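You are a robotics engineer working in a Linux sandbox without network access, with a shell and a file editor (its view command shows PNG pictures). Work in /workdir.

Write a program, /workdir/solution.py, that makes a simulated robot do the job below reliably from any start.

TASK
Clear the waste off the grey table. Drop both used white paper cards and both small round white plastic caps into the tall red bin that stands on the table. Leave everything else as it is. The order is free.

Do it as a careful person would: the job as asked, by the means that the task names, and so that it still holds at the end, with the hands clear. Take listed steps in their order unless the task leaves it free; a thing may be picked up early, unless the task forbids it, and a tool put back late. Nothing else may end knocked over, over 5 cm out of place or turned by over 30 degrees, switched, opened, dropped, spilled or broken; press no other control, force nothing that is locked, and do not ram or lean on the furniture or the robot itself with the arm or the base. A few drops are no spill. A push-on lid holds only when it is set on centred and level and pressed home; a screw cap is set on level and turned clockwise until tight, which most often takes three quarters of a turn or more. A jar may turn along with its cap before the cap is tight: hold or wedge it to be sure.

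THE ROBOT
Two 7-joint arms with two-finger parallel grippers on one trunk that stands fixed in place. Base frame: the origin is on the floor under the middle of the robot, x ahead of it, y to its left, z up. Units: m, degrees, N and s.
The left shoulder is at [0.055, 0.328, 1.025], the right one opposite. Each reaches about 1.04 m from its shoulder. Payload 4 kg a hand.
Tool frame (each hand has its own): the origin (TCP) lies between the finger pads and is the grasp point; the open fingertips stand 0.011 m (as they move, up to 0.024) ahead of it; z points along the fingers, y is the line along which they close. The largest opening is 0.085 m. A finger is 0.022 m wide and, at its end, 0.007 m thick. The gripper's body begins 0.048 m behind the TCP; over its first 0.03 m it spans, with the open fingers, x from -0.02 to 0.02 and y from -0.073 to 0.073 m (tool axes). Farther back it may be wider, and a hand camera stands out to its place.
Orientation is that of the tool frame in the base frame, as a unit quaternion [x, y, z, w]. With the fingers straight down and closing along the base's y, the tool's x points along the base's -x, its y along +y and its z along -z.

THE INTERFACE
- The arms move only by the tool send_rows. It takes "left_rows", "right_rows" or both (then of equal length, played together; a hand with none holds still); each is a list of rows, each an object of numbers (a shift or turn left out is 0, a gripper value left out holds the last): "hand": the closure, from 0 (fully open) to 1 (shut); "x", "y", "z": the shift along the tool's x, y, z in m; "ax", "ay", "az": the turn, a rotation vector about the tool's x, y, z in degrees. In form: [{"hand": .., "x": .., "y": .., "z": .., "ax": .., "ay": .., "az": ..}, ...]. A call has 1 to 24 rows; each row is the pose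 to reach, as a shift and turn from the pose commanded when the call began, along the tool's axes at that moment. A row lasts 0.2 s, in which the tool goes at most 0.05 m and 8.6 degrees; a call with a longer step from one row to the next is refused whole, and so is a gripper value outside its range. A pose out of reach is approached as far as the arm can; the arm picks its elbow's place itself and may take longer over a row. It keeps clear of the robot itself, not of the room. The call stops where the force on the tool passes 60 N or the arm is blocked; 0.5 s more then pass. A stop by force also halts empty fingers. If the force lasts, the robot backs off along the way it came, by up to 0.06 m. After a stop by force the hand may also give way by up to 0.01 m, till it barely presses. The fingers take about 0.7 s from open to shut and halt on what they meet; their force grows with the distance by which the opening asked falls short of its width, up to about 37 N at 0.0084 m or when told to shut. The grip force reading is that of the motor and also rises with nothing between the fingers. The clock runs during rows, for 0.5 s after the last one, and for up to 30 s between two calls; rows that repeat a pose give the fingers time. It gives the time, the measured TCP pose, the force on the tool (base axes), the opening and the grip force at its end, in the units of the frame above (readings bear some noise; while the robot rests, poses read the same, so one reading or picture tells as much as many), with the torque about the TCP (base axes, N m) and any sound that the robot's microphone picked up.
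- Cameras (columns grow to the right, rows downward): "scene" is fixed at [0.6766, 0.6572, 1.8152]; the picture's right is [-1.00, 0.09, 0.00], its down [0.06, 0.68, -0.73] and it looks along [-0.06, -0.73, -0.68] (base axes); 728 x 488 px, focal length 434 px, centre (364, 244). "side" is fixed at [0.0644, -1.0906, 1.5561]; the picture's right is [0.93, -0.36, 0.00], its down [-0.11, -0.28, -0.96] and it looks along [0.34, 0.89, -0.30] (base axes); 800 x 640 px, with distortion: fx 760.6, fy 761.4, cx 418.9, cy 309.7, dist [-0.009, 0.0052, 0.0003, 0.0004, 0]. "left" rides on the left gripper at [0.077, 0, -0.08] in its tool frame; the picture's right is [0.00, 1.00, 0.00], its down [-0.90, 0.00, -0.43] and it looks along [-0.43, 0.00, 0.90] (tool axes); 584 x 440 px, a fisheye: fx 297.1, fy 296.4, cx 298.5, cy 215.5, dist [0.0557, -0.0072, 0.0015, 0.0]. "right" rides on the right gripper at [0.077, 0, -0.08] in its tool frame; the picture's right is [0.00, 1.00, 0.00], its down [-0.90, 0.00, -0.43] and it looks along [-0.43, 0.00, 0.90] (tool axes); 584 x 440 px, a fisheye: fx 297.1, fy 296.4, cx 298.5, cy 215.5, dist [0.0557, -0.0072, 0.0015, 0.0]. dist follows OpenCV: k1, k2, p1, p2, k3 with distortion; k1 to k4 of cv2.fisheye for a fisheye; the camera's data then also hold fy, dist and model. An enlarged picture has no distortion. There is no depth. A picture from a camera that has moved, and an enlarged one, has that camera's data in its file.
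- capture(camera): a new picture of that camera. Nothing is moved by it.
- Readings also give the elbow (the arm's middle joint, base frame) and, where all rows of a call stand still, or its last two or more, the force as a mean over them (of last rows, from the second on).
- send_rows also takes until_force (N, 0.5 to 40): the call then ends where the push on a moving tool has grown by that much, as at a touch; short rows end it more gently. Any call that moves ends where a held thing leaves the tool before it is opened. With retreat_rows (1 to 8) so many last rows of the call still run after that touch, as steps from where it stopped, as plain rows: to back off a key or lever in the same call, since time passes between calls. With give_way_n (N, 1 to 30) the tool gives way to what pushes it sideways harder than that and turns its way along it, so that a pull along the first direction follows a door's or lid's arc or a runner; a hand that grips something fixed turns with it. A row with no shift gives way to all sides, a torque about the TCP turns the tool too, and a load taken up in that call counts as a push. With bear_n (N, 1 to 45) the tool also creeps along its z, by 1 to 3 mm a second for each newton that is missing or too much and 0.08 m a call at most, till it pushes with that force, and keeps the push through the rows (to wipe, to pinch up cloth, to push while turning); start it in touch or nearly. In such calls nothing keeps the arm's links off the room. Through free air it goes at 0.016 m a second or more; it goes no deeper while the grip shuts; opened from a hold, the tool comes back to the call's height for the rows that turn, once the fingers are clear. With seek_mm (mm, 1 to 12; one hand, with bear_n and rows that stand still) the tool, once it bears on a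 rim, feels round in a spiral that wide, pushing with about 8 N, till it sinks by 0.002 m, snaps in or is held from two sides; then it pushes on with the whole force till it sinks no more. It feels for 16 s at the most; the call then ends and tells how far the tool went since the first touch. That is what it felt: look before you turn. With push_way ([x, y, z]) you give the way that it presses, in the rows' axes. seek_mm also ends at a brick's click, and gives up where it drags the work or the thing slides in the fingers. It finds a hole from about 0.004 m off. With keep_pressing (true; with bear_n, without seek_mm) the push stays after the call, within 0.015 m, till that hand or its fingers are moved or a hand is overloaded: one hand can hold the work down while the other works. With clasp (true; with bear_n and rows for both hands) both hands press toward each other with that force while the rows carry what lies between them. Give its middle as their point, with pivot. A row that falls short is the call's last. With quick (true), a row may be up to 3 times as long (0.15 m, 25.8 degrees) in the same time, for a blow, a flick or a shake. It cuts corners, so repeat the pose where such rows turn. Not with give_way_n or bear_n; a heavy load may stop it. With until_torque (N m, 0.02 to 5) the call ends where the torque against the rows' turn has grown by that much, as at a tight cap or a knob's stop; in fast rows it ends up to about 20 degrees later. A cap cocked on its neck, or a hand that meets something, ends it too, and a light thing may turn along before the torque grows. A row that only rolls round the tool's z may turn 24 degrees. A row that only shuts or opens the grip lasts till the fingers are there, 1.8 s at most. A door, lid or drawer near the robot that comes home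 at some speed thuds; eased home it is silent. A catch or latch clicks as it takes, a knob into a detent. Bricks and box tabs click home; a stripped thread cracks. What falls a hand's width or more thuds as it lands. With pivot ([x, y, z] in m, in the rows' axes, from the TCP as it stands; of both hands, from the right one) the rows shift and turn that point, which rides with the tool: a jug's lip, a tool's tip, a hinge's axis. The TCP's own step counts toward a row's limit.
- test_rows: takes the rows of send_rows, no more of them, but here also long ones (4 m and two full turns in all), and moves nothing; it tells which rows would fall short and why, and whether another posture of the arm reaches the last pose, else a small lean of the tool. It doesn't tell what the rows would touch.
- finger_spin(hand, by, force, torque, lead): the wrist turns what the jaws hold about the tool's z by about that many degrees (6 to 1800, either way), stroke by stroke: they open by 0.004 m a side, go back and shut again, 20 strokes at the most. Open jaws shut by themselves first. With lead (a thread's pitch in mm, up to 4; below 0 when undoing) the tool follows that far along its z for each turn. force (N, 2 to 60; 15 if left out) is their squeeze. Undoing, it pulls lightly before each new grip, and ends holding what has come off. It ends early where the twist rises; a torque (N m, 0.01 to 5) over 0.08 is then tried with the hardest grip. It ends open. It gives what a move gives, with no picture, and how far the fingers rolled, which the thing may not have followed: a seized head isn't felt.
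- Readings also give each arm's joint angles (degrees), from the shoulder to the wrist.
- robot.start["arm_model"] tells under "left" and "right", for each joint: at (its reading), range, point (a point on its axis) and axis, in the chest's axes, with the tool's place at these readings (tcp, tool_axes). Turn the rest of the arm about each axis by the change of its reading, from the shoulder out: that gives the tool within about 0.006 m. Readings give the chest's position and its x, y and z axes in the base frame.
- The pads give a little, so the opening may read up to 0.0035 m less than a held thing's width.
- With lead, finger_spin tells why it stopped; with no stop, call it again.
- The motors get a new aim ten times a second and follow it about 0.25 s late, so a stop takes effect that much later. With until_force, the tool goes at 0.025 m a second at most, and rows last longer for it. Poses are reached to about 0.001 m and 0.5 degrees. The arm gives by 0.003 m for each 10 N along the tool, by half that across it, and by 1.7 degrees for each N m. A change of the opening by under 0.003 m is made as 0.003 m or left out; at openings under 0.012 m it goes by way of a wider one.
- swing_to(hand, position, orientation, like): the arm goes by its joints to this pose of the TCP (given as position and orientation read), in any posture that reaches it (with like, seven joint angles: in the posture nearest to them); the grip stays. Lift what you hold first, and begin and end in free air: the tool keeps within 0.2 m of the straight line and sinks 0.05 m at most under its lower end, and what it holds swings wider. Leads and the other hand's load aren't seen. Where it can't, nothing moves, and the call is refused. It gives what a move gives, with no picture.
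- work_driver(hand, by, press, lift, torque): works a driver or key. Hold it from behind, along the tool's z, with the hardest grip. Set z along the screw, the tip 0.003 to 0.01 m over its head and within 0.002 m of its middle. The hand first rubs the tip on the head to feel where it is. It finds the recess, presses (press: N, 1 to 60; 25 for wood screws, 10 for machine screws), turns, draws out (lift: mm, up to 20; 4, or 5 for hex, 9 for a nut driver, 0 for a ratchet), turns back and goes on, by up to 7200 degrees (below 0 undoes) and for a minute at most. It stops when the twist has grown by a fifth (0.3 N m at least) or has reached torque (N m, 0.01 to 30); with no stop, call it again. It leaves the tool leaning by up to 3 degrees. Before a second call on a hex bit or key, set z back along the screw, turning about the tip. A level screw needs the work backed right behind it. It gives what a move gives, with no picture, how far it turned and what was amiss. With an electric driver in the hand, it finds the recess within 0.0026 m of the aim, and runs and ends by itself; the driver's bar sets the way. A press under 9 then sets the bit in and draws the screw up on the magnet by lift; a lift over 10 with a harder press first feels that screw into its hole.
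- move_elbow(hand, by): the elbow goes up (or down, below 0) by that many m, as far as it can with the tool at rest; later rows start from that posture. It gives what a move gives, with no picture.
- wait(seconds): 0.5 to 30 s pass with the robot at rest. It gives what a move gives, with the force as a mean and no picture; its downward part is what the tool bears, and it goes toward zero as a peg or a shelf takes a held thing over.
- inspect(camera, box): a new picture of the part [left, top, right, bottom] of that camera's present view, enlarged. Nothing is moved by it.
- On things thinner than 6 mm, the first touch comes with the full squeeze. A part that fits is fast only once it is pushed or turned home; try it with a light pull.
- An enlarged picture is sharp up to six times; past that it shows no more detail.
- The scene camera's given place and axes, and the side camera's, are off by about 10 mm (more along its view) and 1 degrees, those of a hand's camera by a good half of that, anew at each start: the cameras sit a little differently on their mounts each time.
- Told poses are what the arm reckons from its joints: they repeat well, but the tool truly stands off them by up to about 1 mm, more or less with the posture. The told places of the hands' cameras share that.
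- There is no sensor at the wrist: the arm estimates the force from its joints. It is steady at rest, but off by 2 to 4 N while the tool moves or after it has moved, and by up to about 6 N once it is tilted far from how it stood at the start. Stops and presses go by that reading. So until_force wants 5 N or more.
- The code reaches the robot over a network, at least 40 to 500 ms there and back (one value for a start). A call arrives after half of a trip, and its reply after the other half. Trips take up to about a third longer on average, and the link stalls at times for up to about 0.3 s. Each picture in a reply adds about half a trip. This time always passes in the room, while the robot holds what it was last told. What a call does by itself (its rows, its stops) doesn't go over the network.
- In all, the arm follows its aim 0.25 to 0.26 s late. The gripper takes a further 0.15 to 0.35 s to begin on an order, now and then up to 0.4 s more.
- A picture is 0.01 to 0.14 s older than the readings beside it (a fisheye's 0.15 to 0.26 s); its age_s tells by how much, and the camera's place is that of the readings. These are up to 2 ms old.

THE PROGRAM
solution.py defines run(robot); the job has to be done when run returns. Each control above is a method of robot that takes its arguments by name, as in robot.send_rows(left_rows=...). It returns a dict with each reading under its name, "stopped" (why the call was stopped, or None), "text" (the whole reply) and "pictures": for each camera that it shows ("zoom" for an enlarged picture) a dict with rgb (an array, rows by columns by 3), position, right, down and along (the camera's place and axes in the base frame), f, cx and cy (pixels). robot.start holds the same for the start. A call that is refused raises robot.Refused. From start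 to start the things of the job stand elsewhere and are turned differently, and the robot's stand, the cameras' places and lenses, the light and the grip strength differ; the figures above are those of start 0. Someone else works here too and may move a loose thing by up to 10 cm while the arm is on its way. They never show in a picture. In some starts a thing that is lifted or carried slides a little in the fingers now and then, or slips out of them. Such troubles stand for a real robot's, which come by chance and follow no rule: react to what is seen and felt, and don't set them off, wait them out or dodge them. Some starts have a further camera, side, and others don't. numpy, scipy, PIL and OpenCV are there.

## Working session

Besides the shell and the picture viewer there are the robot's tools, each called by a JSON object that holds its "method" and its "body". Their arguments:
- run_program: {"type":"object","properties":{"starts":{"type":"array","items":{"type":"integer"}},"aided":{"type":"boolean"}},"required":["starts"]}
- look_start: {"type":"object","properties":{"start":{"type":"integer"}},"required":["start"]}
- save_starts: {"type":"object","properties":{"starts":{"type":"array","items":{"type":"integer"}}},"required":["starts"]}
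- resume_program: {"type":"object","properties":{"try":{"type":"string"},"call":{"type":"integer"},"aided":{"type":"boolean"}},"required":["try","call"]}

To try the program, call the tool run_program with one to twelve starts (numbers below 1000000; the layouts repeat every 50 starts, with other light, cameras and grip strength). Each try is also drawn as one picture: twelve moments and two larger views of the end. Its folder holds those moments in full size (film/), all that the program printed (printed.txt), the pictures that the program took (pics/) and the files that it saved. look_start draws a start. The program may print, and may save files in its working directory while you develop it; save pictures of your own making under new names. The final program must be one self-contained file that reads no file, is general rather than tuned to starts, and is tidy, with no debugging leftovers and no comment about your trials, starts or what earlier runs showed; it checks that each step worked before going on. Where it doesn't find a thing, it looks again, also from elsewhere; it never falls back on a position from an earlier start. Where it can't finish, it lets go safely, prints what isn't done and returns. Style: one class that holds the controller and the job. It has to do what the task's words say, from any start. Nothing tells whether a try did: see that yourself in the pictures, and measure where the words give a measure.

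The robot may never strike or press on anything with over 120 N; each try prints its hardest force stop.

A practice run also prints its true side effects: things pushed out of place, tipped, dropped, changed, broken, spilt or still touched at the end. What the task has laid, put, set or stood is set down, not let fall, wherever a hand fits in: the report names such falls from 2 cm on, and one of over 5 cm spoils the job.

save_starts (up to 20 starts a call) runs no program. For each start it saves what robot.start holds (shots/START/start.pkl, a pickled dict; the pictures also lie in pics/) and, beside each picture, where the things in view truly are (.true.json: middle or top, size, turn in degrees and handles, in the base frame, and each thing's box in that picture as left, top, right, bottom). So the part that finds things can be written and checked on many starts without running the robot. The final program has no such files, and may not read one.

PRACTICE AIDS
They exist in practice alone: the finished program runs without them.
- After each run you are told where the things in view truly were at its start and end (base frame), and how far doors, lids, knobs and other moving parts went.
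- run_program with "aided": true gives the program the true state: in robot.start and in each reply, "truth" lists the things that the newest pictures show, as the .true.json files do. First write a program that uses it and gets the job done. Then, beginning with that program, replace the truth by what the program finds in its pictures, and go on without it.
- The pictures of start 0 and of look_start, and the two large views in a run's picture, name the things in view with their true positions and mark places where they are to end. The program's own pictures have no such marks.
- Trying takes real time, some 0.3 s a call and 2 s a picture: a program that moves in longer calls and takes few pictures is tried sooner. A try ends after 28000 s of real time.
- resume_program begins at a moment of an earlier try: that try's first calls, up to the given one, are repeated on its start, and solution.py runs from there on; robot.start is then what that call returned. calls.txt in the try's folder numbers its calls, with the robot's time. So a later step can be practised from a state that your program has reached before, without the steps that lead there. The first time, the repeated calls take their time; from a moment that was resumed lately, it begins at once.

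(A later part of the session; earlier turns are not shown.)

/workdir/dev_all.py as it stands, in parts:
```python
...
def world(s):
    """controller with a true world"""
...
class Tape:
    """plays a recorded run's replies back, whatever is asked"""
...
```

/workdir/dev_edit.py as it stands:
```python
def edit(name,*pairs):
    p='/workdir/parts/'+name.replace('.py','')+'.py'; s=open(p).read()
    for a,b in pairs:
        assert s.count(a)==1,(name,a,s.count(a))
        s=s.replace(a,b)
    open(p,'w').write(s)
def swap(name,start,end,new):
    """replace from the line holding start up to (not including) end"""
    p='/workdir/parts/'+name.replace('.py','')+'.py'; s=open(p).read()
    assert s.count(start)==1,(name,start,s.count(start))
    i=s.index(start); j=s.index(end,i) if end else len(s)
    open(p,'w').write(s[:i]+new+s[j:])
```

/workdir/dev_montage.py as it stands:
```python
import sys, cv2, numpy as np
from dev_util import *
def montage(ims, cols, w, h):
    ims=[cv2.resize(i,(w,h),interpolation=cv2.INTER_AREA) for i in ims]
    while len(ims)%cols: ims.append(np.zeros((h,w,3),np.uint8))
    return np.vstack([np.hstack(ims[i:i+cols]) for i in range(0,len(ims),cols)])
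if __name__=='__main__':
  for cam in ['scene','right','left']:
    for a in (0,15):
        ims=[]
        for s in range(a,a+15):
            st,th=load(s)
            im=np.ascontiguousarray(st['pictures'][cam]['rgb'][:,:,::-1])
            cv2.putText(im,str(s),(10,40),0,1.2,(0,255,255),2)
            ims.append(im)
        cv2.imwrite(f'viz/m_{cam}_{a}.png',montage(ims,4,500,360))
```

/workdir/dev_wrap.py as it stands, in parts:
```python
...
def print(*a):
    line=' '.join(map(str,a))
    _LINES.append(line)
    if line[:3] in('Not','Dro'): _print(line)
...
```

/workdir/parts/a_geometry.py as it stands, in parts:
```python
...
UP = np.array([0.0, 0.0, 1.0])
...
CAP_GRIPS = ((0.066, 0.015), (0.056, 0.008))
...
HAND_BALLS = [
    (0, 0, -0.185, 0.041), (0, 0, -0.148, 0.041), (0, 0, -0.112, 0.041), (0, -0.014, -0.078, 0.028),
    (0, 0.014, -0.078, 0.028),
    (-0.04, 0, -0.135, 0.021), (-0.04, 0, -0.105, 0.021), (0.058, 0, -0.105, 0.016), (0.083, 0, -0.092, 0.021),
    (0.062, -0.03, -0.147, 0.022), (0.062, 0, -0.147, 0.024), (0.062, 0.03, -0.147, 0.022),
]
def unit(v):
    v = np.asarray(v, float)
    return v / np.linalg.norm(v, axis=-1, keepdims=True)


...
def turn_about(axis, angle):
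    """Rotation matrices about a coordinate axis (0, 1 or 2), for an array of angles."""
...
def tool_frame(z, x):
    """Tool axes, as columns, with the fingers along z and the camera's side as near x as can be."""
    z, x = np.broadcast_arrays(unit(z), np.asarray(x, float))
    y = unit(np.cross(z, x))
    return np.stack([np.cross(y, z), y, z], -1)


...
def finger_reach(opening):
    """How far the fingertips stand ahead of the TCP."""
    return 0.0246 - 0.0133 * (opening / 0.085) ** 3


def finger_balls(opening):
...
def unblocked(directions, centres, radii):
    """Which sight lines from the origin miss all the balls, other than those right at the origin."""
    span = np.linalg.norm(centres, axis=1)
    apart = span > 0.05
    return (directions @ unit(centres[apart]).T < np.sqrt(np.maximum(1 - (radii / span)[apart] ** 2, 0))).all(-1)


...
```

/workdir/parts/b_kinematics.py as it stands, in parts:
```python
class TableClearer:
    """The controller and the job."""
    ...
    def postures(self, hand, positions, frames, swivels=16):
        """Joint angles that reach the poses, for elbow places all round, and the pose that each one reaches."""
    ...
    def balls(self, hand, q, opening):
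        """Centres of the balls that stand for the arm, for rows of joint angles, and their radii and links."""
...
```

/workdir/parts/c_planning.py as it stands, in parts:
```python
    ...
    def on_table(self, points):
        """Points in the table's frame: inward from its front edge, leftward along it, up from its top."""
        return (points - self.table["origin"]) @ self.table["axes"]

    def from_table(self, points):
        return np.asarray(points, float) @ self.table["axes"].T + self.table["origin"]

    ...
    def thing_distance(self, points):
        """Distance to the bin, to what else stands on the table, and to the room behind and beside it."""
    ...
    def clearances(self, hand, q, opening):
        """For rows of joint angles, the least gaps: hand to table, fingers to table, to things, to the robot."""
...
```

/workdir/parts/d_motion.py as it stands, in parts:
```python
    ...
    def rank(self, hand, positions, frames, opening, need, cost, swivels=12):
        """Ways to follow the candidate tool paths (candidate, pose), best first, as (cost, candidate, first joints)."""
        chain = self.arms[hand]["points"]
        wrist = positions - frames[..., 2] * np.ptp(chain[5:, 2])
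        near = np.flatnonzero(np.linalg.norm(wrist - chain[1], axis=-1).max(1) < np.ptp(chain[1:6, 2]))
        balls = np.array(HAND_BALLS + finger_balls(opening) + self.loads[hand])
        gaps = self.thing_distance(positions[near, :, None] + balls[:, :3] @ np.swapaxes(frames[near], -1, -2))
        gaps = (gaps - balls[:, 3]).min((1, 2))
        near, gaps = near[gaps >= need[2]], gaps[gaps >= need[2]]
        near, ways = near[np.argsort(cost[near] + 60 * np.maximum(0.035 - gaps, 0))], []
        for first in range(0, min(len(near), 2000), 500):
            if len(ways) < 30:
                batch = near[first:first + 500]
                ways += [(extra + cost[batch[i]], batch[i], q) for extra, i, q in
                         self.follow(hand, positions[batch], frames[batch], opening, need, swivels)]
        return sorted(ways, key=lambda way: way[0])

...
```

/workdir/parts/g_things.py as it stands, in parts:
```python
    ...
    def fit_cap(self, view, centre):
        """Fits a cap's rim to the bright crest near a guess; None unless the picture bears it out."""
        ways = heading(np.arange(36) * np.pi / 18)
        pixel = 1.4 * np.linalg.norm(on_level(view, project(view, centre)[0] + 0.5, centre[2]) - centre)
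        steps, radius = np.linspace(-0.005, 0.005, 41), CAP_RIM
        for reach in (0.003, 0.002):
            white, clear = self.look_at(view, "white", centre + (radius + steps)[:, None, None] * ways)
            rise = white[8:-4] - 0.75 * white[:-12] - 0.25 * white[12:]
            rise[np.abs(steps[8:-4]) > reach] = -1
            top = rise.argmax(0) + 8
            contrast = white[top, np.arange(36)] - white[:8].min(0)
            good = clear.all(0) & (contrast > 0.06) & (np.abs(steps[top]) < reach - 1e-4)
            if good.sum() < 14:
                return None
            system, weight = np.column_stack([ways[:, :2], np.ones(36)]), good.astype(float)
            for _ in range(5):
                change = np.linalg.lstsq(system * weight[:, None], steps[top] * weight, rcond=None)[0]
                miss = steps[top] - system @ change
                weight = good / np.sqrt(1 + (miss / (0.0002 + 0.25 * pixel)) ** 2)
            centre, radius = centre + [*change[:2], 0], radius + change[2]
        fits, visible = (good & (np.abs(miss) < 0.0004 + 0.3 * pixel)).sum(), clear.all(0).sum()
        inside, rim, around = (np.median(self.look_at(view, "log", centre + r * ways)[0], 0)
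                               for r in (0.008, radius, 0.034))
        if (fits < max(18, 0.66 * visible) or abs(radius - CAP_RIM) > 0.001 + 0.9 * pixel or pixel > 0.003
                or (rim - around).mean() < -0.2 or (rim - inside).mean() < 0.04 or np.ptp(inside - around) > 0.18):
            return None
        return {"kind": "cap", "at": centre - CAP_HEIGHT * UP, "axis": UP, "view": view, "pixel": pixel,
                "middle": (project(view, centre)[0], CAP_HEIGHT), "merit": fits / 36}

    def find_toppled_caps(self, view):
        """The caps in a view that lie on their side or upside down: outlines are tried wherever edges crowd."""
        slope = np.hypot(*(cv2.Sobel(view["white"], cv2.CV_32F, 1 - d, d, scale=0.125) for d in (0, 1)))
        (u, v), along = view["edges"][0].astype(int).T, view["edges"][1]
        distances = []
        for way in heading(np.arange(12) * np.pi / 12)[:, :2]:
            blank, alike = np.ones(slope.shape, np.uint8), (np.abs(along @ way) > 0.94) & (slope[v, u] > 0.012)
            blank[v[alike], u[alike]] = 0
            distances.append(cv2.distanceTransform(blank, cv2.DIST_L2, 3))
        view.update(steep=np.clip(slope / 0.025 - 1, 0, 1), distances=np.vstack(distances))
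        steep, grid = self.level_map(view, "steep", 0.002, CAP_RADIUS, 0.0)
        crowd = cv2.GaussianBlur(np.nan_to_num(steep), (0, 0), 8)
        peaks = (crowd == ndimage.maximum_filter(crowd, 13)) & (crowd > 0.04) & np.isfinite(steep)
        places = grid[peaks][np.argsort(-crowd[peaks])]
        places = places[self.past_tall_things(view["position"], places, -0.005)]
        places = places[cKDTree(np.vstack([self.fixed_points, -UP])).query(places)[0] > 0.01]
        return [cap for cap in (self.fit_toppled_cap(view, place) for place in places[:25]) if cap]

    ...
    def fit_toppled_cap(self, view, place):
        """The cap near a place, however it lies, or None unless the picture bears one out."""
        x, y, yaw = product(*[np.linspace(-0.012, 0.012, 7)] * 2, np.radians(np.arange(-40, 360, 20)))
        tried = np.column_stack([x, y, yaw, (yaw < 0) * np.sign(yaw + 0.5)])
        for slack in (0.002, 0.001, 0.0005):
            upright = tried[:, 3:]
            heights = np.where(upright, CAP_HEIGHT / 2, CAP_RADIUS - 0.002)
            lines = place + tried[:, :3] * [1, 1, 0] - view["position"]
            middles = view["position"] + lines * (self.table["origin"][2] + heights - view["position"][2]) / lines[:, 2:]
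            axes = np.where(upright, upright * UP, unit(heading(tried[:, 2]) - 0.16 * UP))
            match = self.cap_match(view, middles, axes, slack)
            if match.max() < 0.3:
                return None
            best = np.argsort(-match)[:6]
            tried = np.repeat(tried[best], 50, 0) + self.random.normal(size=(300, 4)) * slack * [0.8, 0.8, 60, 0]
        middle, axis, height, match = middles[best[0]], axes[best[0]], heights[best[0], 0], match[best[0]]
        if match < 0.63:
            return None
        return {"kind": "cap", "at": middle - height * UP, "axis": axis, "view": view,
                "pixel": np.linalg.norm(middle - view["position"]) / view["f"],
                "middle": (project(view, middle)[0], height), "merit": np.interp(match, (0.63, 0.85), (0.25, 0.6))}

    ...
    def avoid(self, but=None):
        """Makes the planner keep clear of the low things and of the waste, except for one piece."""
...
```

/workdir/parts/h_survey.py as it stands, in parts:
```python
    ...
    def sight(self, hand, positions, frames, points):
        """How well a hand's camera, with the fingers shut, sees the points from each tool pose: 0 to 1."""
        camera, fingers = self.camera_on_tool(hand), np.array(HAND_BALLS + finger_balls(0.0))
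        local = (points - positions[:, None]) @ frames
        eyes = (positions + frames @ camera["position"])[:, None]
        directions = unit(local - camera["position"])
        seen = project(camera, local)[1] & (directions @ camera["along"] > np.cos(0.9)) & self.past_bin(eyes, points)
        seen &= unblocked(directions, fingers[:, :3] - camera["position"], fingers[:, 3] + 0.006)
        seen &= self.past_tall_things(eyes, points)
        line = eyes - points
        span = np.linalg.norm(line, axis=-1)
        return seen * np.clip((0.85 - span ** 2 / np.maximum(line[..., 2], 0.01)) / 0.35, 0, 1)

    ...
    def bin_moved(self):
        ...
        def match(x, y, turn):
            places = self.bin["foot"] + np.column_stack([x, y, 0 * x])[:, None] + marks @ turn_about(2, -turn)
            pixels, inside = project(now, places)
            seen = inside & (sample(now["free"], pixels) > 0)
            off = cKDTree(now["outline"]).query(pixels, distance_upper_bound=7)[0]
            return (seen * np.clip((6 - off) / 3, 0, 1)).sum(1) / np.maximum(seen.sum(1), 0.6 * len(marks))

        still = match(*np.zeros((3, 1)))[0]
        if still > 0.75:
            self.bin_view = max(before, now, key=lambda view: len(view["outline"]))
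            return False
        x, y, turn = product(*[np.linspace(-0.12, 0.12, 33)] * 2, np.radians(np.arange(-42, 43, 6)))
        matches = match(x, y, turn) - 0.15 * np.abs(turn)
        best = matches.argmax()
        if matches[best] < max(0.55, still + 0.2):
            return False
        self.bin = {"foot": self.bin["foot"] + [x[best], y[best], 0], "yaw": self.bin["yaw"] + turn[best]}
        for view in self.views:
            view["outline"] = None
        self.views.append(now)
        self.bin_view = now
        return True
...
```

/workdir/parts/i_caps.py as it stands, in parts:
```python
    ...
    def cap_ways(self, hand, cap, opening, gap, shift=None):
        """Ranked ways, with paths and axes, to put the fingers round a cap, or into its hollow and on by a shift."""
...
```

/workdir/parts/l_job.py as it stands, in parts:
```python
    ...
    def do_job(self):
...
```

{"method": "run_program", "body": {"starts": [50,51,52,53,54,55,56,57,58,59,60,61]}}

```text
start 50: the program ran to its end; ended at 461 s after 194 calls; force stops 0; side effects: none; picture: runs/018_start50/film.png
truly, at the start (base frame, m): blanking cap middle [0.522, -0.073, 0.85], turned 92.0 degrees; scrap bin middle [0.752, -0.04, 1.05], turned -85.0 degrees; blanking cap middle [0.477, -0.185, 0.85], turned 50.0 degrees; route card middle [0.46, 0.197, 0.841], turned 31.0 degrees; route card middle [0.532, 0.067, 0.841], turned 87.0 degrees; rubber stamp middle [0.479, 0.32, 0.879], turned -90.0 degrees; measuring jug middle [0.55, -0.38, 0.912], turned 20.0 degrees; bottle cap middle [0.72, -0.25, 1.023], turned -90.0 degrees; ink pad middle [0.629, 0.3, 0.848], turned -180.0 degrees; gear oil bottle middle [0.72, -0.25, 0.934], turned -90.0 degrees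; scrap tin middle [0.55, -0.62, 0.865], turned 180.0 degrees
truly, at the end (base frame, m): blanking cap middle [0.684, -0.11, 0.854], turned -157.0 degrees; scrap bin middle [0.752, -0.04, 1.05], turned -85.0 degrees; blanking cap middle [0.711, 0.055, 0.854], turned 45.0 degrees; route card middle [0.698, -0.031, 0.845], turned -14.0 degrees; route card middle [0.81, -0.11, 0.845], turned 177.0 degrees
search call=191 t=451 cpu=4.6  -> None [('card', [0.709, 0.487], 0.1)]
Dropped into the bin: 2 cards and 2 caps.

start 51: the program did not end by itself; ended at 212 s after 100 calls; force stops 0; side effects: none; picture: runs/018_start51/film.png
truly, at the start (base frame, m): blanking cap middle [0.545, -0.151, 0.85], turned 119.0 degrees; scrap bin middle [0.761, 0.007, 1.05], turned -92.0 degrees; blanking cap middle [0.854, -0.23, 0.85], turned -24.0 degrees; route card middle [0.496, 0.156, 0.841], turned 2.0 degrees; route card middle [0.531, -0.01, 0.841], turned -86.0 degrees; measuring jug middle [0.6, -0.38, 0.912], turned 20.0 degrees; rubber stamp middle [0.561, 0.32, 0.879], turned -90.0 degrees; bottle cap middle [0.77, -0.25, 1.023], turned -90.0 degrees; ink pad middle [0.711, 0.3, 0.848], turned -180.0 degrees
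truly, at the end (base frame, m): blanking cap middle [0.805, 0.078, 0.854], turned -56.0 degrees; scrap bin middle [0.761, 0.007, 1.05], turned -92.0 degrees; blanking cap middle [0.855, -0.258, 0.86], turned -13.0 degrees; route card middle [0.496, 0.156, 0.841], turned 2.0 degrees; route card middle [0.531, -0.01, 0.841], turned -86.0 degrees; bottle cap middle [0.771, -0.248, 1.023], turned -88.0 degrees; measuring jug middle [0.6, -0.38, 0.912], turned 20.0 degrees; gear oil bottle middle [0.771, -0.248, 0.934], turned -88.0 degrees; safety goggles middle [0.87, -0.6, 0.877], turned -100.0 degrees; rusty washer middle [0.61, -0.603, 0.845], turned 180.0 degrees; scrap tin middle [0.6, -0.62, 0.865], turned 180.0 degrees; rusty washer middle [0.61, -0.637, 0.845], turned 180.0 degrees; rusty washer middle [0.58, -0.62, 0.845], turned 180.0 degrees
take_cap call=81 t=180 cpu=2.6 [[0.852, -0.323]] -> False 
take_cap call=94 t=202 cpu=2.4 [[0.855, -0.317]] -> False 
search call=98 t=208 cpu=2.5  -> None [('card', [0.532, -0.008], 2.0), ('card', [0.495, 0.156], 2.0), ('cap', [0.853, -0.251], 0.9)]
take_cap call=99 t=208 cpu=0.0 [[0.853, -0.251]] -> None

start 52: the simulator could not run this start; take another

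start 53: the program ran to its end; ended at 437 s after 205 calls; force stops 0; side effects: none; picture: runs/018_start53/film.png
truly, at the start (base frame, m): blanking cap middle [0.519, -0.248, 0.85], turned -54.0 degrees; scrap bin middle [0.799, -0.044, 1.05], turned 82.0 degrees; blanking cap middle [0.62, -0.266, 0.85], turned -22.0 degrees; route card middle [0.53, 0.1, 0.841], turned -90.0 degrees; route card middle [0.53, -0.06, 0.841], turned -86.0 degrees; measuring jug middle [0.6, -0.43, 0.912], turned 20.0 degrees; rubber stamp middle [0.56, 0.27, 0.879], turned -90.0 degrees; bottle cap middle [0.77, -0.3, 1.023], turned -90.0 degrees; ink pad middle [0.71, 0.25, 0.848], turned -180.0 degrees
truly, at the end (base frame, m): blanking cap middle [0.779, 0.019, 0.864], turned 55.0 degrees; scrap bin middle [0.799, -0.044, 1.05], turned 82.0 degrees; blanking cap middle [0.819, -0.033, 0.854], turned -78.0 degrees; route card middle [0.845, -0.089, 0.847], turned 4.0 degrees; route card middle [0.773, -0.093, 0.845], turned -61.0 degrees
  [134 swing_to] REFUSED it found no way there; nothing moved
search call=202 t=427 cpu=4.5  -> None []
Dropped into the bin: 2 cards and 2 caps.

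start 54: the program ran to its end; ended at 497 s after 210 calls; force stops 0; side effects: none; picture: runs/018_start54/film.png
truly, at the start (base frame, m): blanking cap middle [0.231, -0.644, 0.85], turned 134.0 degrees; scrap bin middle [0.556, -0.697, 1.05], turned 44.0 degrees; blanking cap middle [0.31, -0.733, 0.85], turned -121.0 degrees; route card middle [0.449, -0.375, 0.841], turned -104.0 degrees; route card middle [0.327, -0.518, 0.841], turned -144.0 degrees; measuring jug middle [0.156, -0.764, 0.912], turned -25.0 degrees; bottle cap middle [0.368, -0.792, 1.023], turned -135.0 degrees; gear oil bottle middle [0.368, -0.792, 0.934], turned -135.0 degrees; rusty washer middle [0.005, -0.928, 0.845], turned 135.0 degrees; scrap tin middle [-0.014, -0.933, 0.865], turned 135.0 degrees; rusty washer middle [-0.028, -0.919, 0.845], turned 135.0 degrees
truly, at the end (base frame, m): blanking cap middle [0.576, -0.791, 0.864], turned -144.0 degrees; scrap bin middle [0.556, -0.697, 1.05], turned 44.0 degrees; blanking cap middle [0.432, -0.683, 0.864], turned 99.0 degrees; route card middle [0.566, -0.71, 0.848], turned -180.0 degrees; route card middle [0.571, -0.674, 0.845], turned -71.0 degrees; measuring jug middle [0.156, -0.764, 0.912], turned -25.0 degrees; bottle cap middle [0.368, -0.792, 1.023], turned -135.0 degrees; gear oil bottle middle [0.368, -0.792, 0.934], turned -135.0 degrees; scrap tin middle [-0.014, -0.933, 0.865], turned 135.0 degrees
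take_card call=118 t=205 cpu=2.2 [[0.448, -0.376]] -> False 
search call=209 t=492 cpu=5.6  -> None []
Dropped into the bin: 2 cards and 2 caps.

start 55: the simulator could not run this start; take another

start 56: the program ran to its end; ended at 369 s after 195 calls; force stops 0; side effects: none; picture: runs/018_start56/film.png
truly, at the start (base frame, m): blanking cap middle [0.586, -0.263, 0.85], turned 62.0 degrees; scrap bin middle [0.775, -0.033, 1.05], turned 80.0 degrees; blanking cap middle [0.783, -0.388, 0.85], turned -165.0 degrees; route card middle [0.522, 0.15, 0.841], turned -94.0 degrees; route card middle [0.508, -0.033, 0.841], turned 92.0 degrees; measuring jug middle [0.6, -0.43, 0.912], turned 20.0 degrees; rubber stamp middle [0.569, 0.27, 0.879], turned -90.0 degrees; bottle cap middle [0.77, -0.3, 1.023], turned -90.0 degrees
truly, at the end (base frame, m): blanking cap middle [0.805, -0.14, 0.864], turned 101.0 degrees; scrap bin middle [0.775, -0.033, 1.05], turned 80.0 degrees; blanking cap middle [0.834, -0.118, 0.854], turned -153.0 degrees; route card middle [0.713, -0.017, 0.92], turned -15.0 degrees; route card middle [0.721, -0.027, 0.845], turned -60.0 degrees
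search call=192 t=358 cpu=4.9  -> None []
Dropped into the bin: 2 cards and 2 caps.

start 57: the program ran to its end; ended at 433 s after 199 calls; force stops 0; side effects: none; picture: runs/018_start57/film.png
truly, at the start (base frame, m): blanking cap middle [0.547, -0.153, 0.85], turned 178.0 degrees; scrap bin middle [0.832, 0.08, 1.05], turned -87.0 degrees; blanking cap middle [0.806, -0.14, 0.85], turned 4.0 degrees; route card middle [0.559, 0.152, 0.841], turned -125.0 degrees; route card middle [0.607, 0.005, 0.841], turned 77.0 degrees; measuring jug middle [0.6, -0.43, 0.912], turned 20.0 degrees; rubber stamp middle [0.6, 0.361, 0.879], turned -90.0 degrees; bottle cap middle [0.77, -0.3, 1.023], turned -90.0 degrees
truly, at the end (base frame, m): blanking cap middle [0.74, 0.031, 0.854], turned 138.0 degrees; scrap bin middle [0.832, 0.08, 1.05], turned -87.0 degrees; blanking cap middle [0.819, 0.171, 0.854], turned -89.0 degrees; route card middle [0.865, 0.026, 0.845], turned -87.0 degrees; route card middle [0.744, 0.124, 0.845], turned 96.0 degrees
  [57 swing_to] REFUSED it found no way there; nothing moved
search call=197 t=426 cpu=4.7  -> None [('card', [0.825, -0.296], 0.0)]
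Dropped into the bin: 2 cards and 2 caps.

start 58: the program ran to its end; ended at 388 s after 206 calls; force stops 0; side effects: none; picture: runs/018_start58/film.png
truly, at the start (base frame, m): blanking cap middle [0.359, -0.517, 0.85], turned -16.0 degrees; scrap bin middle [0.623, -0.655, 1.05], turned -28.0 degrees; blanking cap middle [0.45, -0.807, 0.85], turned -136.0 degrees; route card middle [0.553, -0.246, 0.841], turned -64.0 degrees; route card middle [0.428, -0.411, 0.841], turned -142.0 degrees; measuring jug middle [0.156, -0.764, 0.912], turned -25.0 degrees; bottle cap middle [0.368, -0.792, 1.023], turned -135.0 degrees; gear oil bottle middle [0.368, -0.792, 0.934], turned -135.0 degrees; rusty washer middle [0.005, -0.928, 0.845], turned 135.0 degrees; scrap tin middle [-0.014, -0.933, 0.865], turned 135.0 degrees; rusty washer middle [-0.028, -0.919, 0.845], turned 135.0 degrees
truly, at the end (base frame, m): blanking cap middle [0.706, -0.704, 0.854], turned -169.0 degrees; scrap bin middle [0.623, -0.655, 1.05], turned -28.0 degrees; blanking cap middle [0.591, -0.692, 0.854], turned -19.0 degrees; route card middle [0.634, -0.643, 0.856], turned -70.0 degrees; route card middle [0.669, -0.677, 0.86], turned 120.0 degrees; measuring jug middle [0.156, -0.764, 0.912], turned -25.0 degrees; bottle cap middle [0.368, -0.792, 1.023], turned -135.0 degrees; gear oil bottle middle [0.368, -0.792, 0.934], turned -135.0 degrees; rusty washer middle [0.005, -0.928, 0.845], turned 135.0 degrees; scrap tin middle [-0.014, -0.933, 0.865], turned 135.0 degrees; rusty washer middle [-0.028, -0.919, 0.845], turned 135.0 degrees
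search call=204 t=380 cpu=5.5  -> None []
Dropped into the bin: 2 cards and 2 caps.

start 59: the program ran to its end; ended at 475 s after 204 calls; force stops 0; side effects: none; picture: runs/018_start59/film.png
truly, at the start (base frame, m): blanking cap middle [0.23, -0.654, 0.85], turned 100.0 degrees; scrap bin middle [0.556, -0.622, 1.05], turned 40.0 degrees; blanking cap middle [0.187, -0.557, 0.85], turned 84.0 degrees; route card middle [0.436, -0.4, 0.841], turned -48.0 degrees; route card middle [0.299, -0.49, 0.841], turned -76.0 degrees; measuring jug middle [0.156, -0.764, 0.912], turned -25.0 degrees; bottle cap middle [0.368, -0.792, 1.023], turned -135.0 degrees; gear oil bottle middle [0.368, -0.792, 0.934], turned -135.0 degrees; rusty washer middle [0.005, -0.928, 0.845], turned 135.0 degrees; scrap tin middle [-0.014, -0.933, 0.865], turned 135.0 degrees; rusty washer middle [-0.028, -0.919, 0.845], turned 135.0 degrees
truly, at the end (base frame, m): blanking cap middle [0.689, -0.637, 0.854], turned 85.0 degrees; scrap bin middle [0.556, -0.622, 1.05], turned 40.0 degrees; blanking cap middle [0.591, -0.624, 0.854], turned 87.0 degrees; route card middle [0.512, -0.59, 0.848], turned -29.0 degrees; route card middle [0.481, -0.618, 0.845], turned -24.0 degrees; measuring jug middle [0.156, -0.764, 0.912], turned -25.0 degrees; bottle cap middle [0.368, -0.792, 1.023], turned -135.0 degrees; gear oil bottle middle [0.368, -0.792, 0.934], turned -135.0 degrees; rusty washer middle [0.005, -0.928, 0.845], turned 135.0 degrees; scrap tin middle [-0.014, -0.933, 0.865], turned 135.0 degrees; rusty washer middle [-0.028, -0.919, 0.845], turned 135.0 degrees
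search call=199 t=459 cpu=4.3  -> None [('card', [0.124, -1.228], 0.0)]
Dropped into the bin: 2 cards and 2 caps.

start 60: the program ran to its end; ended at 525 s after 207 calls; force stops 0; side effects: none; picture: runs/018_start60/film.png
truly, at the start (base frame, m): blanking cap middle [0.531, -0.156, 0.85], turned 41.0 degrees; scrap bin middle [0.868, 0.029, 1.05], turned 14.0 degrees; blanking cap middle [0.625, -0.164, 0.85], turned 58.0 degrees; route card middle [0.484, 0.263, 0.841], turned -91.0 degrees; route card middle [0.519, 0.043, 0.841], turned 133.0 degrees; measuring jug middle [0.6, -0.38, 0.912], turned 20.0 degrees; rubber stamp middle [0.6, 0.396, 0.879], turned -90.0 degrees; bottle cap middle [0.77, -0.25, 1.023], turned -90.0 degrees
truly, at the end (base frame, m): blanking cap middle [0.824, 0.097, 0.854], turned 10.0 degrees; scrap bin middle [0.868, 0.029, 1.05], turned 14.0 degrees; blanking cap middle [0.772, -0.01, 0.854], turned 180.0 degrees; route card middle [0.806, -0.051, 0.858], turned -73.0 degrees; route card middle [0.804, 0.066, 0.858], turned 153.0 degrees
  [59 swing_to] REFUSED it found no way there; nothing moved
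  [123 swing_to] REFUSED it found no way there; nothing moved
take_card call=152 t=417 cpu=3.5 [[0.52, 0.044]] -> False 
search call=204 t=516 cpu=4.5  -> None []
Dropped into the bin: 2 cards and 2 caps.

start 61: the simulator could not run this start; take another
```

```bash
cd /workdir; tail -20 runs/018_start51/printed.txt | cut -c1-200; sed -n '/bin_load/,$p' runs/018_start51/trace.txt | cut -c1-200; tail -5 runs/018_start51/calls.txt | cut -c1-200; free -g; nproc
```

```text
take_cap call=81 t=180 cpu=2.6 [[0.852, -0.323]] -> False 
take_cap call=94 t=202 cpu=2.4 [[0.855, -0.317]] -> False 
search call=98 t=208 cpu=2.5  -> None [('card', [0.532, -0.008], 2.0), ('card', [0.495, 0.156], 2.0), ('cap', [0.853, -0.251], 0.9)]
take_cap call=99 t=208 cpu=0.0 [[0.853, -0.251]] -> None 
96 206.7 s swing_to
97 208.0 s wait
98 208.3 s capture
99 210.7 s capture
100 211.4 s capture
               total        used        free      shared  buff/cache   available
Mem:               3           0           3           0           0           3
Swap:              0           0           0
2sed: can't read runs/018_start51/trace.txt: No such file or directory
```

```bash
cd /workdir && (dmesg 2>/dev/null | tail -5); cat /sys/fs/cgroup/memory.max /sys/fs/cgroup/memory.events /sys/fs/cgroup/memory.peak 2>/dev/null; df -h /workdir /tmp | cat; du -sh runs shots; ls -la runs/018_start51 runs/018_start52 2>&1 | head -30; ps aux --sort=-rss | head -5 | cut -c1-200
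```

```text
Filesystem      Size  Used Avail Use% Mounted on
/dev/vda        252G  7.0G   75G   9% /
/dev/vda        252G  7.0G   75G   9% /
5.1G	runs
172M	shots
runs/018_start51:
total 1368
drwxr-xr-x  4 agent agent    4096 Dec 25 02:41 .
drwxr-xr-x 60 agent agent    4096 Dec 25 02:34 ..
-rw-r--r--  1 agent agent    1881 Jan  1  1970 calls.txt
drwxr-xr-x  2 agent agent    4096 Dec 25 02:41 film
-rw-r--r--  1 agent agent 1263333 Jan  1  1970 film.png
drwxr-xr-x  2 agent agent    4096 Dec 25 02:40 pics
-rw-r--r--  1 agent agent     309 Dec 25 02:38 printed.txt
-rw-r--r--  1 agent agent  110286 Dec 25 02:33 solution.py

runs/018_start52:
total 128
drwxr-xr-x  4 agent agent   4096 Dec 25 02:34 .
drwxr-xr-x 60 agent agent   4096 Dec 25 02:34 ..
drwxr-xr-x  2 agent agent   4096 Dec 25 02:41 .link
drwxr-xr-x  2 agent agent   4096 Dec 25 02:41 pics
-rw-r--r--  1 agent agent    547 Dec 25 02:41 printed.txt
-rw-r--r--  1 agent agent 110286 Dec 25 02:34 solution.py
USER       PID %CPU %MEM    VSZ   RSS TTY      STAT START   TIME COMMAND
root         1  0.4  0.3  66216 13824 ?        S<Ll Dec24   0:55 /process_api --firecracker-init --addr 0.0.0.0:2024 --max-ws-buffer-size 32768 --block-local-connections --log-vsock-port 5002 --contro
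agent    18875  0.0  0.1   7112  4224 ?        R    02:53   0:00 ps aux --sort=-rss
agent      443  0.0  0.0   6156  3604 ?        Ss   Dec24   0:00 bash /dev/fd/3
```

View /workdir/runs/018_start51/film.png

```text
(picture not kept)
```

```bash
cd /workdir && ls runs/018_start51/pics | grep png | tail -14 | tr '\n' ' '; python3 - <<'E'
import cv2,glob,numpy as np
fs=[f for f in sorted(glob.glob('runs/018_start51/pics/*right.png'))][-7:-1]
ims=[cv2.imread(f) for f in fs]
for im,f in zip(ims,fs): cv2.putText(im,f[-13:],(5,20),0,0.7,(0,255,255),2)
cv2.imwrite('viz/a.png',cv2.resize(np.vstack([np.hstack(ims[:3]),np.hstack(ims[3:])]),None,fx=0.85,fy=0.85))
E
```

```text
076_scene.png 078_scene.png 080_scene.png 085_scene.png 091_right.png 094_right.png 100_right.png 101_scene.png 105_right.png 109_right.png 115_right.png 119_right.png 120_scene.png 121_scene.png 
```

View /workdir/viz/a.png

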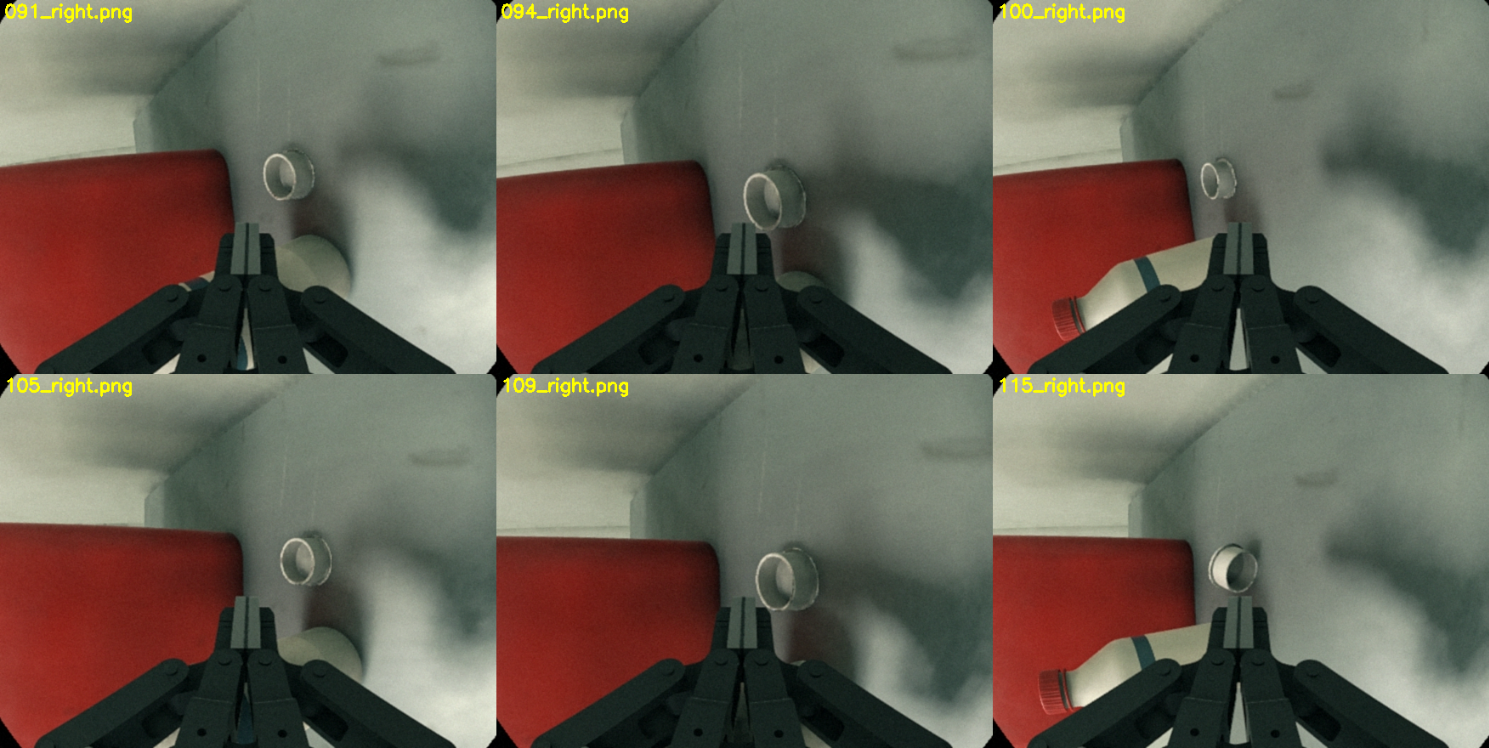

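```bash
cd /workdir; cat > dev_w.py <<'E'
from dev_all import *
T,th=world(1); cap=[t for t in T.things if t['kind']=='cap' and t['at'][0]>0.8][0]; T.avoid(but=cap); print(cap['at'])
def ways(opening,off,slants,count=20000,gap=-0.02):
    way,lean,slant,rise,side=T.random.uniform((0,-0.55,-slants,0,-1),(2*np.pi,1.2,slants,1,1),(count,5)).T
    frames=turn_about(2,way)@turn_about(0,slant)@turn_about(1,-lean)@tool_frame(-UP,(1,0,0))
    x,y,z=np.moveaxis(frames,-1,0)
    tips=cap['at']+UP*(0.011*np.abs(x[:,2:])+(opening/2+0.007)*np.abs(y[:,2:])+0.004)+off*np.sign(side)[:,None]*unit(y*[1,1,0])
    there=tips-z*finger_reach(min(opening,0.036))
    q,idx=T.postures('right',there,frames,12)
    out=[]
    for i in range(0,len(q),3000):
        out.append(T.clearances('right',q[i:i+3000],opening))
    c=np.vstack(out); ok=(c[:,0]>0.008)&(c[:,3]>0.015)&(q[:,3]>0.32)
    o=np.flatnonzero(ok)[np.argsort(-c[ok,2])]; o=o[np.sort(np.unique(idx[o],return_index=True)[1])][:6]
    for k in o: i=idx[k]; print('   gap %.3f way %.0f lean %.0f slant %.0f side %+d elbow %.0f'%(c[k,2],*np.degrees([way[i],lean[i],slant[i]]),np.sign(side[i]),np.degrees(q[k,3])),z[i].round(2))
for a in ((0.056,0,0.16),(0.02,0.0165,0.16),(0.02,0.0165,0.4),(0.02,0.0165,0.7)):
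    print(a); ways(*a)
E
python3 dev_w.py
```

```text
[ 0.854 -0.23   0.84 ]
(0.056, 0, 0.16)
   gap -0.015 way 353 lean 18 slant -5 side -1 elbow 22 [ 0.3  -0.12 -0.95]
   gap -0.015 way 173 lean -18 slant 4 side -1 elbow 22 [ 0.3  -0.11 -0.95]
   gap -0.016 way 216 lean -24 slant -8 side +1 elbow 22 [ 0.25  0.35 -0.9 ]
   gap -0.016 way 154 lean -17 slant -3 side -1 elbow 19 [ 0.28 -0.08 -0.96]
   gap -0.017 way 352 lean 18 slant -5 side -1 elbow 20 [ 0.3  -0.13 -0.94]
   gap -0.017 way 170 lean -18 slant 3 side -1 elbow 23 [ 0.3  -0.11 -0.95]
(0.02, 0.0165, 0.16)
   gap 0.001 way 72 lean 61 slant -7 side +1 elbow 20 [ 0.32  0.81 -0.48]
   gap 0.001 way 72 lean 62 slant -8 side +1 elbow 23 [ 0.34  0.82 -0.46]
   gap 0.000 way 65 lean 62 slant 7 side +1 elbow 21 [ 0.32  0.82 -0.47]
   gap -0.000 way 68 lean 66 slant -2 side +1 elbow 27 [ 0.36  0.84 -0.41]
   gap -0.002 way 69 lean 60 slant -4 side +1 elbow 27 [ 0.34  0.8  -0.49]
   gap -0.004 way 68 lean 59 slant -5 side +1 elbow 31 [ 0.36  0.78 -0.51]
(0.02, 0.0165, 0.4)
   gap 0.003 way 82 lean 55 slant -20 side +1 elbow 19 [ 0.31  0.78 -0.54]
   gap 0.002 way 84 lean 49 slant -20 side +1 elbow 19 [ 0.3   0.73 -0.61]
   gap 0.000 way 75 lean 58 slant -12 side +1 elbow 23 [ 0.33  0.79 -0.52]
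   gap 0.000 way 71 lean 64 slant -8 side +1 elbow 26 [ 0.35  0.83 -0.44]
   gap -0.000 way 73 lean 61 slant -11 side +1 elbow 26 [ 0.34  0.81 -0.48]
   gap -0.000 way 66 lean 62 slant 4 side +1 elbow 22 [ 0.33  0.82 -0.47]
(0.02, 0.0165, 0.7)
   gap 0.008 way 48 lean 58 slant 37 side +1 elbow 23 [ 0.33  0.85 -0.42]
   gap 0.003 way 39 lean 50 slant 39 side +1 elbow 29 [ 0.34  0.79 -0.5 ]
   gap 0.003 way 76 lean 62 slant -15 side +1 elbow 20 [ 0.33  0.83 -0.45]
   gap 0.003 way 76 lean 64 slant -17 side +1 elbow 24 [ 0.34  0.84 -0.41]
   gap 0.003 way 196 lean -27 slant -38 side -1 elbow 23 [ 0.28  0.66 -0.7 ]
   gap 0.002 way 30 lean 41 slant 40 side +1 elbow 28 [ 0.33  0.75 -0.58]
```

```bash
cd /workdir && cat > dev_mem.py <<'E'
from dev_all import *
import sys,tracemalloc,resource,collections
folder=sys.argv[1]
tape=Tape(folder,10**6); print('tape MB',resource.getrusage(0).ru_maxrss//1024)
tracemalloc.start(); peaks=collections.defaultdict(float)
for n in 'rank sight viewpoints route carry_route bin_moved find_waste map_obstacles fit_bin fit_table calibrate add_view card_room'.split():
    def w(f,n=n):
        def g(*a,**k):
            c=tracemalloc.get_traced_memory()[0]; tracemalloc.reset_peak(); r=f(*a,**k); peaks[n]=max(peaks[n],(tracemalloc.get_traced_memory()[1]-c)/1e6); return r
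        return g
    setattr(TableClearer,n,w(getattr(TableClearer,n)))
T=TableClearer(tape)
try: T.do_job()
except Stop as e: print('stop',e)
print({k:round(v) for k,v in peaks.items()},'held',tracemalloc.get_traced_memory()[0]//10**6,'views',len(T.views),'rss',resource.getrusage(0).ru_maxrss//1024)
E
python3 dev_mem.py runs/018_start50
```

```text
tape MB 147
Dropped into the bin: 2 cards and 2 caps.
{'add_view': 37, 'fit_bin': 1, 'fit_table': 3, 'find_waste': 63, 'calibrate': 1, 'rank': 40, 'route': 16, 'viewpoints': 38, 'sight': 103, 'bin_moved': 26, 'map_obstacles': 36, 'carry_route': 24, 'card_room': 18} held 284 views 21 rss 559
```

```bash
cd /workdir && python3 - <<'E'
from dev_edit import *
edit('d_motion',('''        balls = np.array(HAND_BALLS + finger_balls(opening) + self.loads[hand])
        gaps = self.thing_distance(positions[near, :, None] + balls[:, :3] @ np.swapaxes(frames[near], -1, -2))
        gaps = (gaps - balls[:, 3]).min((1, 2))
''','''        balls, gaps = np.array(HAND_BALLS + finger_balls(opening) + self.loads[hand]), np.zeros(len(near))
        for part in np.array_split(np.arange(len(near)), len(near) // 500 + 1):
            centres = positions[near[part], :, None] + balls[:, :3] @ np.swapaxes(frames[near[part]], -1, -2)
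            gaps[part] = (self.thing_distance(centres) - balls[:, 3]).min((1, 2))
'''))
edit('h_survey',('''        seen &= unblocked(directions, fingers[:, :3] - camera["position"], fingers[:, 3] + 0.006)
''','''        seen[seen] = unblocked(directions[seen], fingers[:, :3] - camera["position"], fingers[:, 3] + 0.006)
'''),
('''        matches = match(x, y, turn) - 0.15 * np.abs(turn)
''','''        matches = np.concatenate([match(*part) for part in np.array_split([x, y, turn], 30, 1)]) - 0.15 * np.abs(turn)
'''))
edit('g_things',('''        view.update(steep=np.clip(slope / 0.025 - 1, 0, 1), distances=np.vstack(distances))
''','''        view = dict(view, steep=np.clip(slope / 0.025 - 1, 0, 1), distances=np.vstack(distances))
'''),
('''        return {"kind": "cap", "at": middle - height * UP, "axis": axis, "view": view,
''','''        return {"kind": "cap", "at": middle - height * UP, "axis": axis,
'''),
('''"axis": UP, "view": view, "pixel": pixel,''','''"axis": UP, "pixel": pixel,'''))
E
grep -n '\["view"\]' parts/*.py | cut -c1-150; python3 dev_mem.py runs/018_start50; cat dev_f4.py
```

```text
parts/f_cards.py:120:            told = [dict(s["view"], **s["view"]["told"]) for s in sightings]
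parts/f_cards.py:153:        edge = on_level(seen["view"], seen["pixels"], self.table["origin"][2] + CARD_THICKNESS)
tape MB 147
Dropped into the bin: 2 cards and 2 caps.
{'add_view': 37, 'fit_bin': 1, 'fit_table': 3, 'find_waste': 63, 'calibrate': 1, 'rank': 41, 'route': 16, 'viewpoints': 38, 'sight': 59, 'bin_moved': 26, 'map_obstacles': 36, 'carry_route': 24, 'card_room': 18} held 137 views 21 rss 356
from dev_all import *
import dev_all,sys
st,calls=pickle.load(open('runs/006_start1/calls.pkl','rb')); dev_all.REST[:]=calls[-2][2]['left_joint angles']
for s in map(int,sys.argv[1:]):
    T,th=world(s)
    for cap in [t for t in T.things if t['kind']=='cap']:
        t=time.time(); T.avoid(but=cap); p=next((p for p in T.cap_plans('right',cap) if p[2]),None)
        if p is None: print(s,T.on_table(cap['at']),'NONE'); continue
        op,gap,w,path,fr=p; c=w[0][1]
        if op<0.06: print(s,T.on_table(cap['at'])[:2],op,gap,len(w),'z',(fr[c][:,2]@T.table['axes']).round(2),'y',(fr[c][:,1]@T.table['axes']).round(2),'shift',((path[c][-1]-path[c][2])@T.table['axes']).round(3),'%.1fs'%(time.time()-t))
```

```bash
cd /workdir && cat > dev_t.py <<'E'
from dev_all import *
import sys
s=int(sys.argv[1]); T,th=world(s); T.things=[t for t in T.things if t['kind']=='card']; T.avoid()
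b=T.on_table(T.bin['foot']); print('layout',s,'bin',b.round(2))
for u in np.arange(0.57,0.02,-0.045):
    line=''
    for v in b[1]+np.arange(0.2,-0.56,-0.04):
        at=T.from_table([u,v,0])
        if T.thing_distance(at[None]+0.02*UP)[0]<0.022: line+=' #'; continue
        cap={'kind':'cap','axis':UP,'at':at}
        r=next((i for i,g in enumerate(CAP_GRIPS) if T.cap_ways('right',cap,*g)[0]),None)
        line+=' '+('.,'[r] if r is not None else 'X')
    print('%.2f'%u,line,flush=True)
E
export OMP_NUM_THREADS=1; (timeout 550 python3 dev_t.py 1 > /tmp/t1; ) & (timeout 270 python3 dev_t.py 4 > /tmp/t4; timeout 270 python3 dev_t.py 3 >/tmp/t3) ; wait; cat /tmp/t1 /tmp/t4 /tmp/t3
```

```text
layout 1 bin [0.31 0.01 0.  ]
0.57  X X X X X X X X X X X , . . . . . . .
0.52  X X X X X X X X X X . . . . . . . . .
0.48  X X X X X X X X X X , . . . . . . . .
0.43  X X # # # # # # # X X X , . . . . . .
0.39  X X # # # # # # # X X X X . . . . . .
0.34  X X # # # # # # # X X # # . . . . . .
0.30  # X # # # # # # # X X # # , . . . . .
0.25  # X # # # # # # # , . . , X X , . . .
0.21  # X # # # # # # # . . . . , # X . . .
0.16  . . . . , , # # . . . . . X # # # . .
0.12  . . . . . . . . . . . . . . # # # . .
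0.07  . . . . . . . . . . . . . . # # . . .
0.03  . . . . . . . . . . . . . . . . . . .
layout 4 bin [ 0.39 -0.1   0.  ]
0.57  . X X X X X X X X X , . . . . . . . .
0.52  . , # # # # # # X , . . . . . . . . .
0.48  . , # # # # # # # . . . . . . . . . .
0.43  . , # # # # # # # , . . . . . . . . .
0.39  . . # # # # # # # X , . . . . . . . .
0.34  . . # # # # # # # # # # . . . . . . .
0.30  . . # # # # # # # # # # . . . . . . .
0.25  . . # # # # # # # , . X , . . . . . .
0.21  . . . . . . . . . . . . # # X . . . .
0.16  . . . . . . . . . . . . # # # # . . .
0.12  . . . . . . . . . . . . # # # # . . .
0.07  . . . . . . . . . . . . . # # . . . .
0.03  . . . . . . . . . . . . . . . . . . .
layout 3 bin [ 0.35 -0.04  0.  ]
0.57  X X X X X X X X X X X , . . . . . . .
0.52  X X X X X X X X X X . . . . . . . . .
0.48  X X # # # # # # X X , . . . . . . . .
0.43  X X # # # # # # # X X X , . . . . . .
0.39  X X # # # # # # # X X X X . . . . . .
0.34  X X # # # # # # # X X # # . . . . . .
0.30  # X # # # # # # # X X # # X . . . . .
0.25  # X # # # # # # # . . . , X X X . . .
0.21  # . . . # # # # # . . . . , # X , . .
0.16  . . . . . . . . . . . . . , # # # . .
0.12  . . . . . . . . . . . . . . # # # . .
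0.07  . . . . . . . . . . . . . . # # . . .
0.03  . . . . . . . . . . . . . . . . . . .
```

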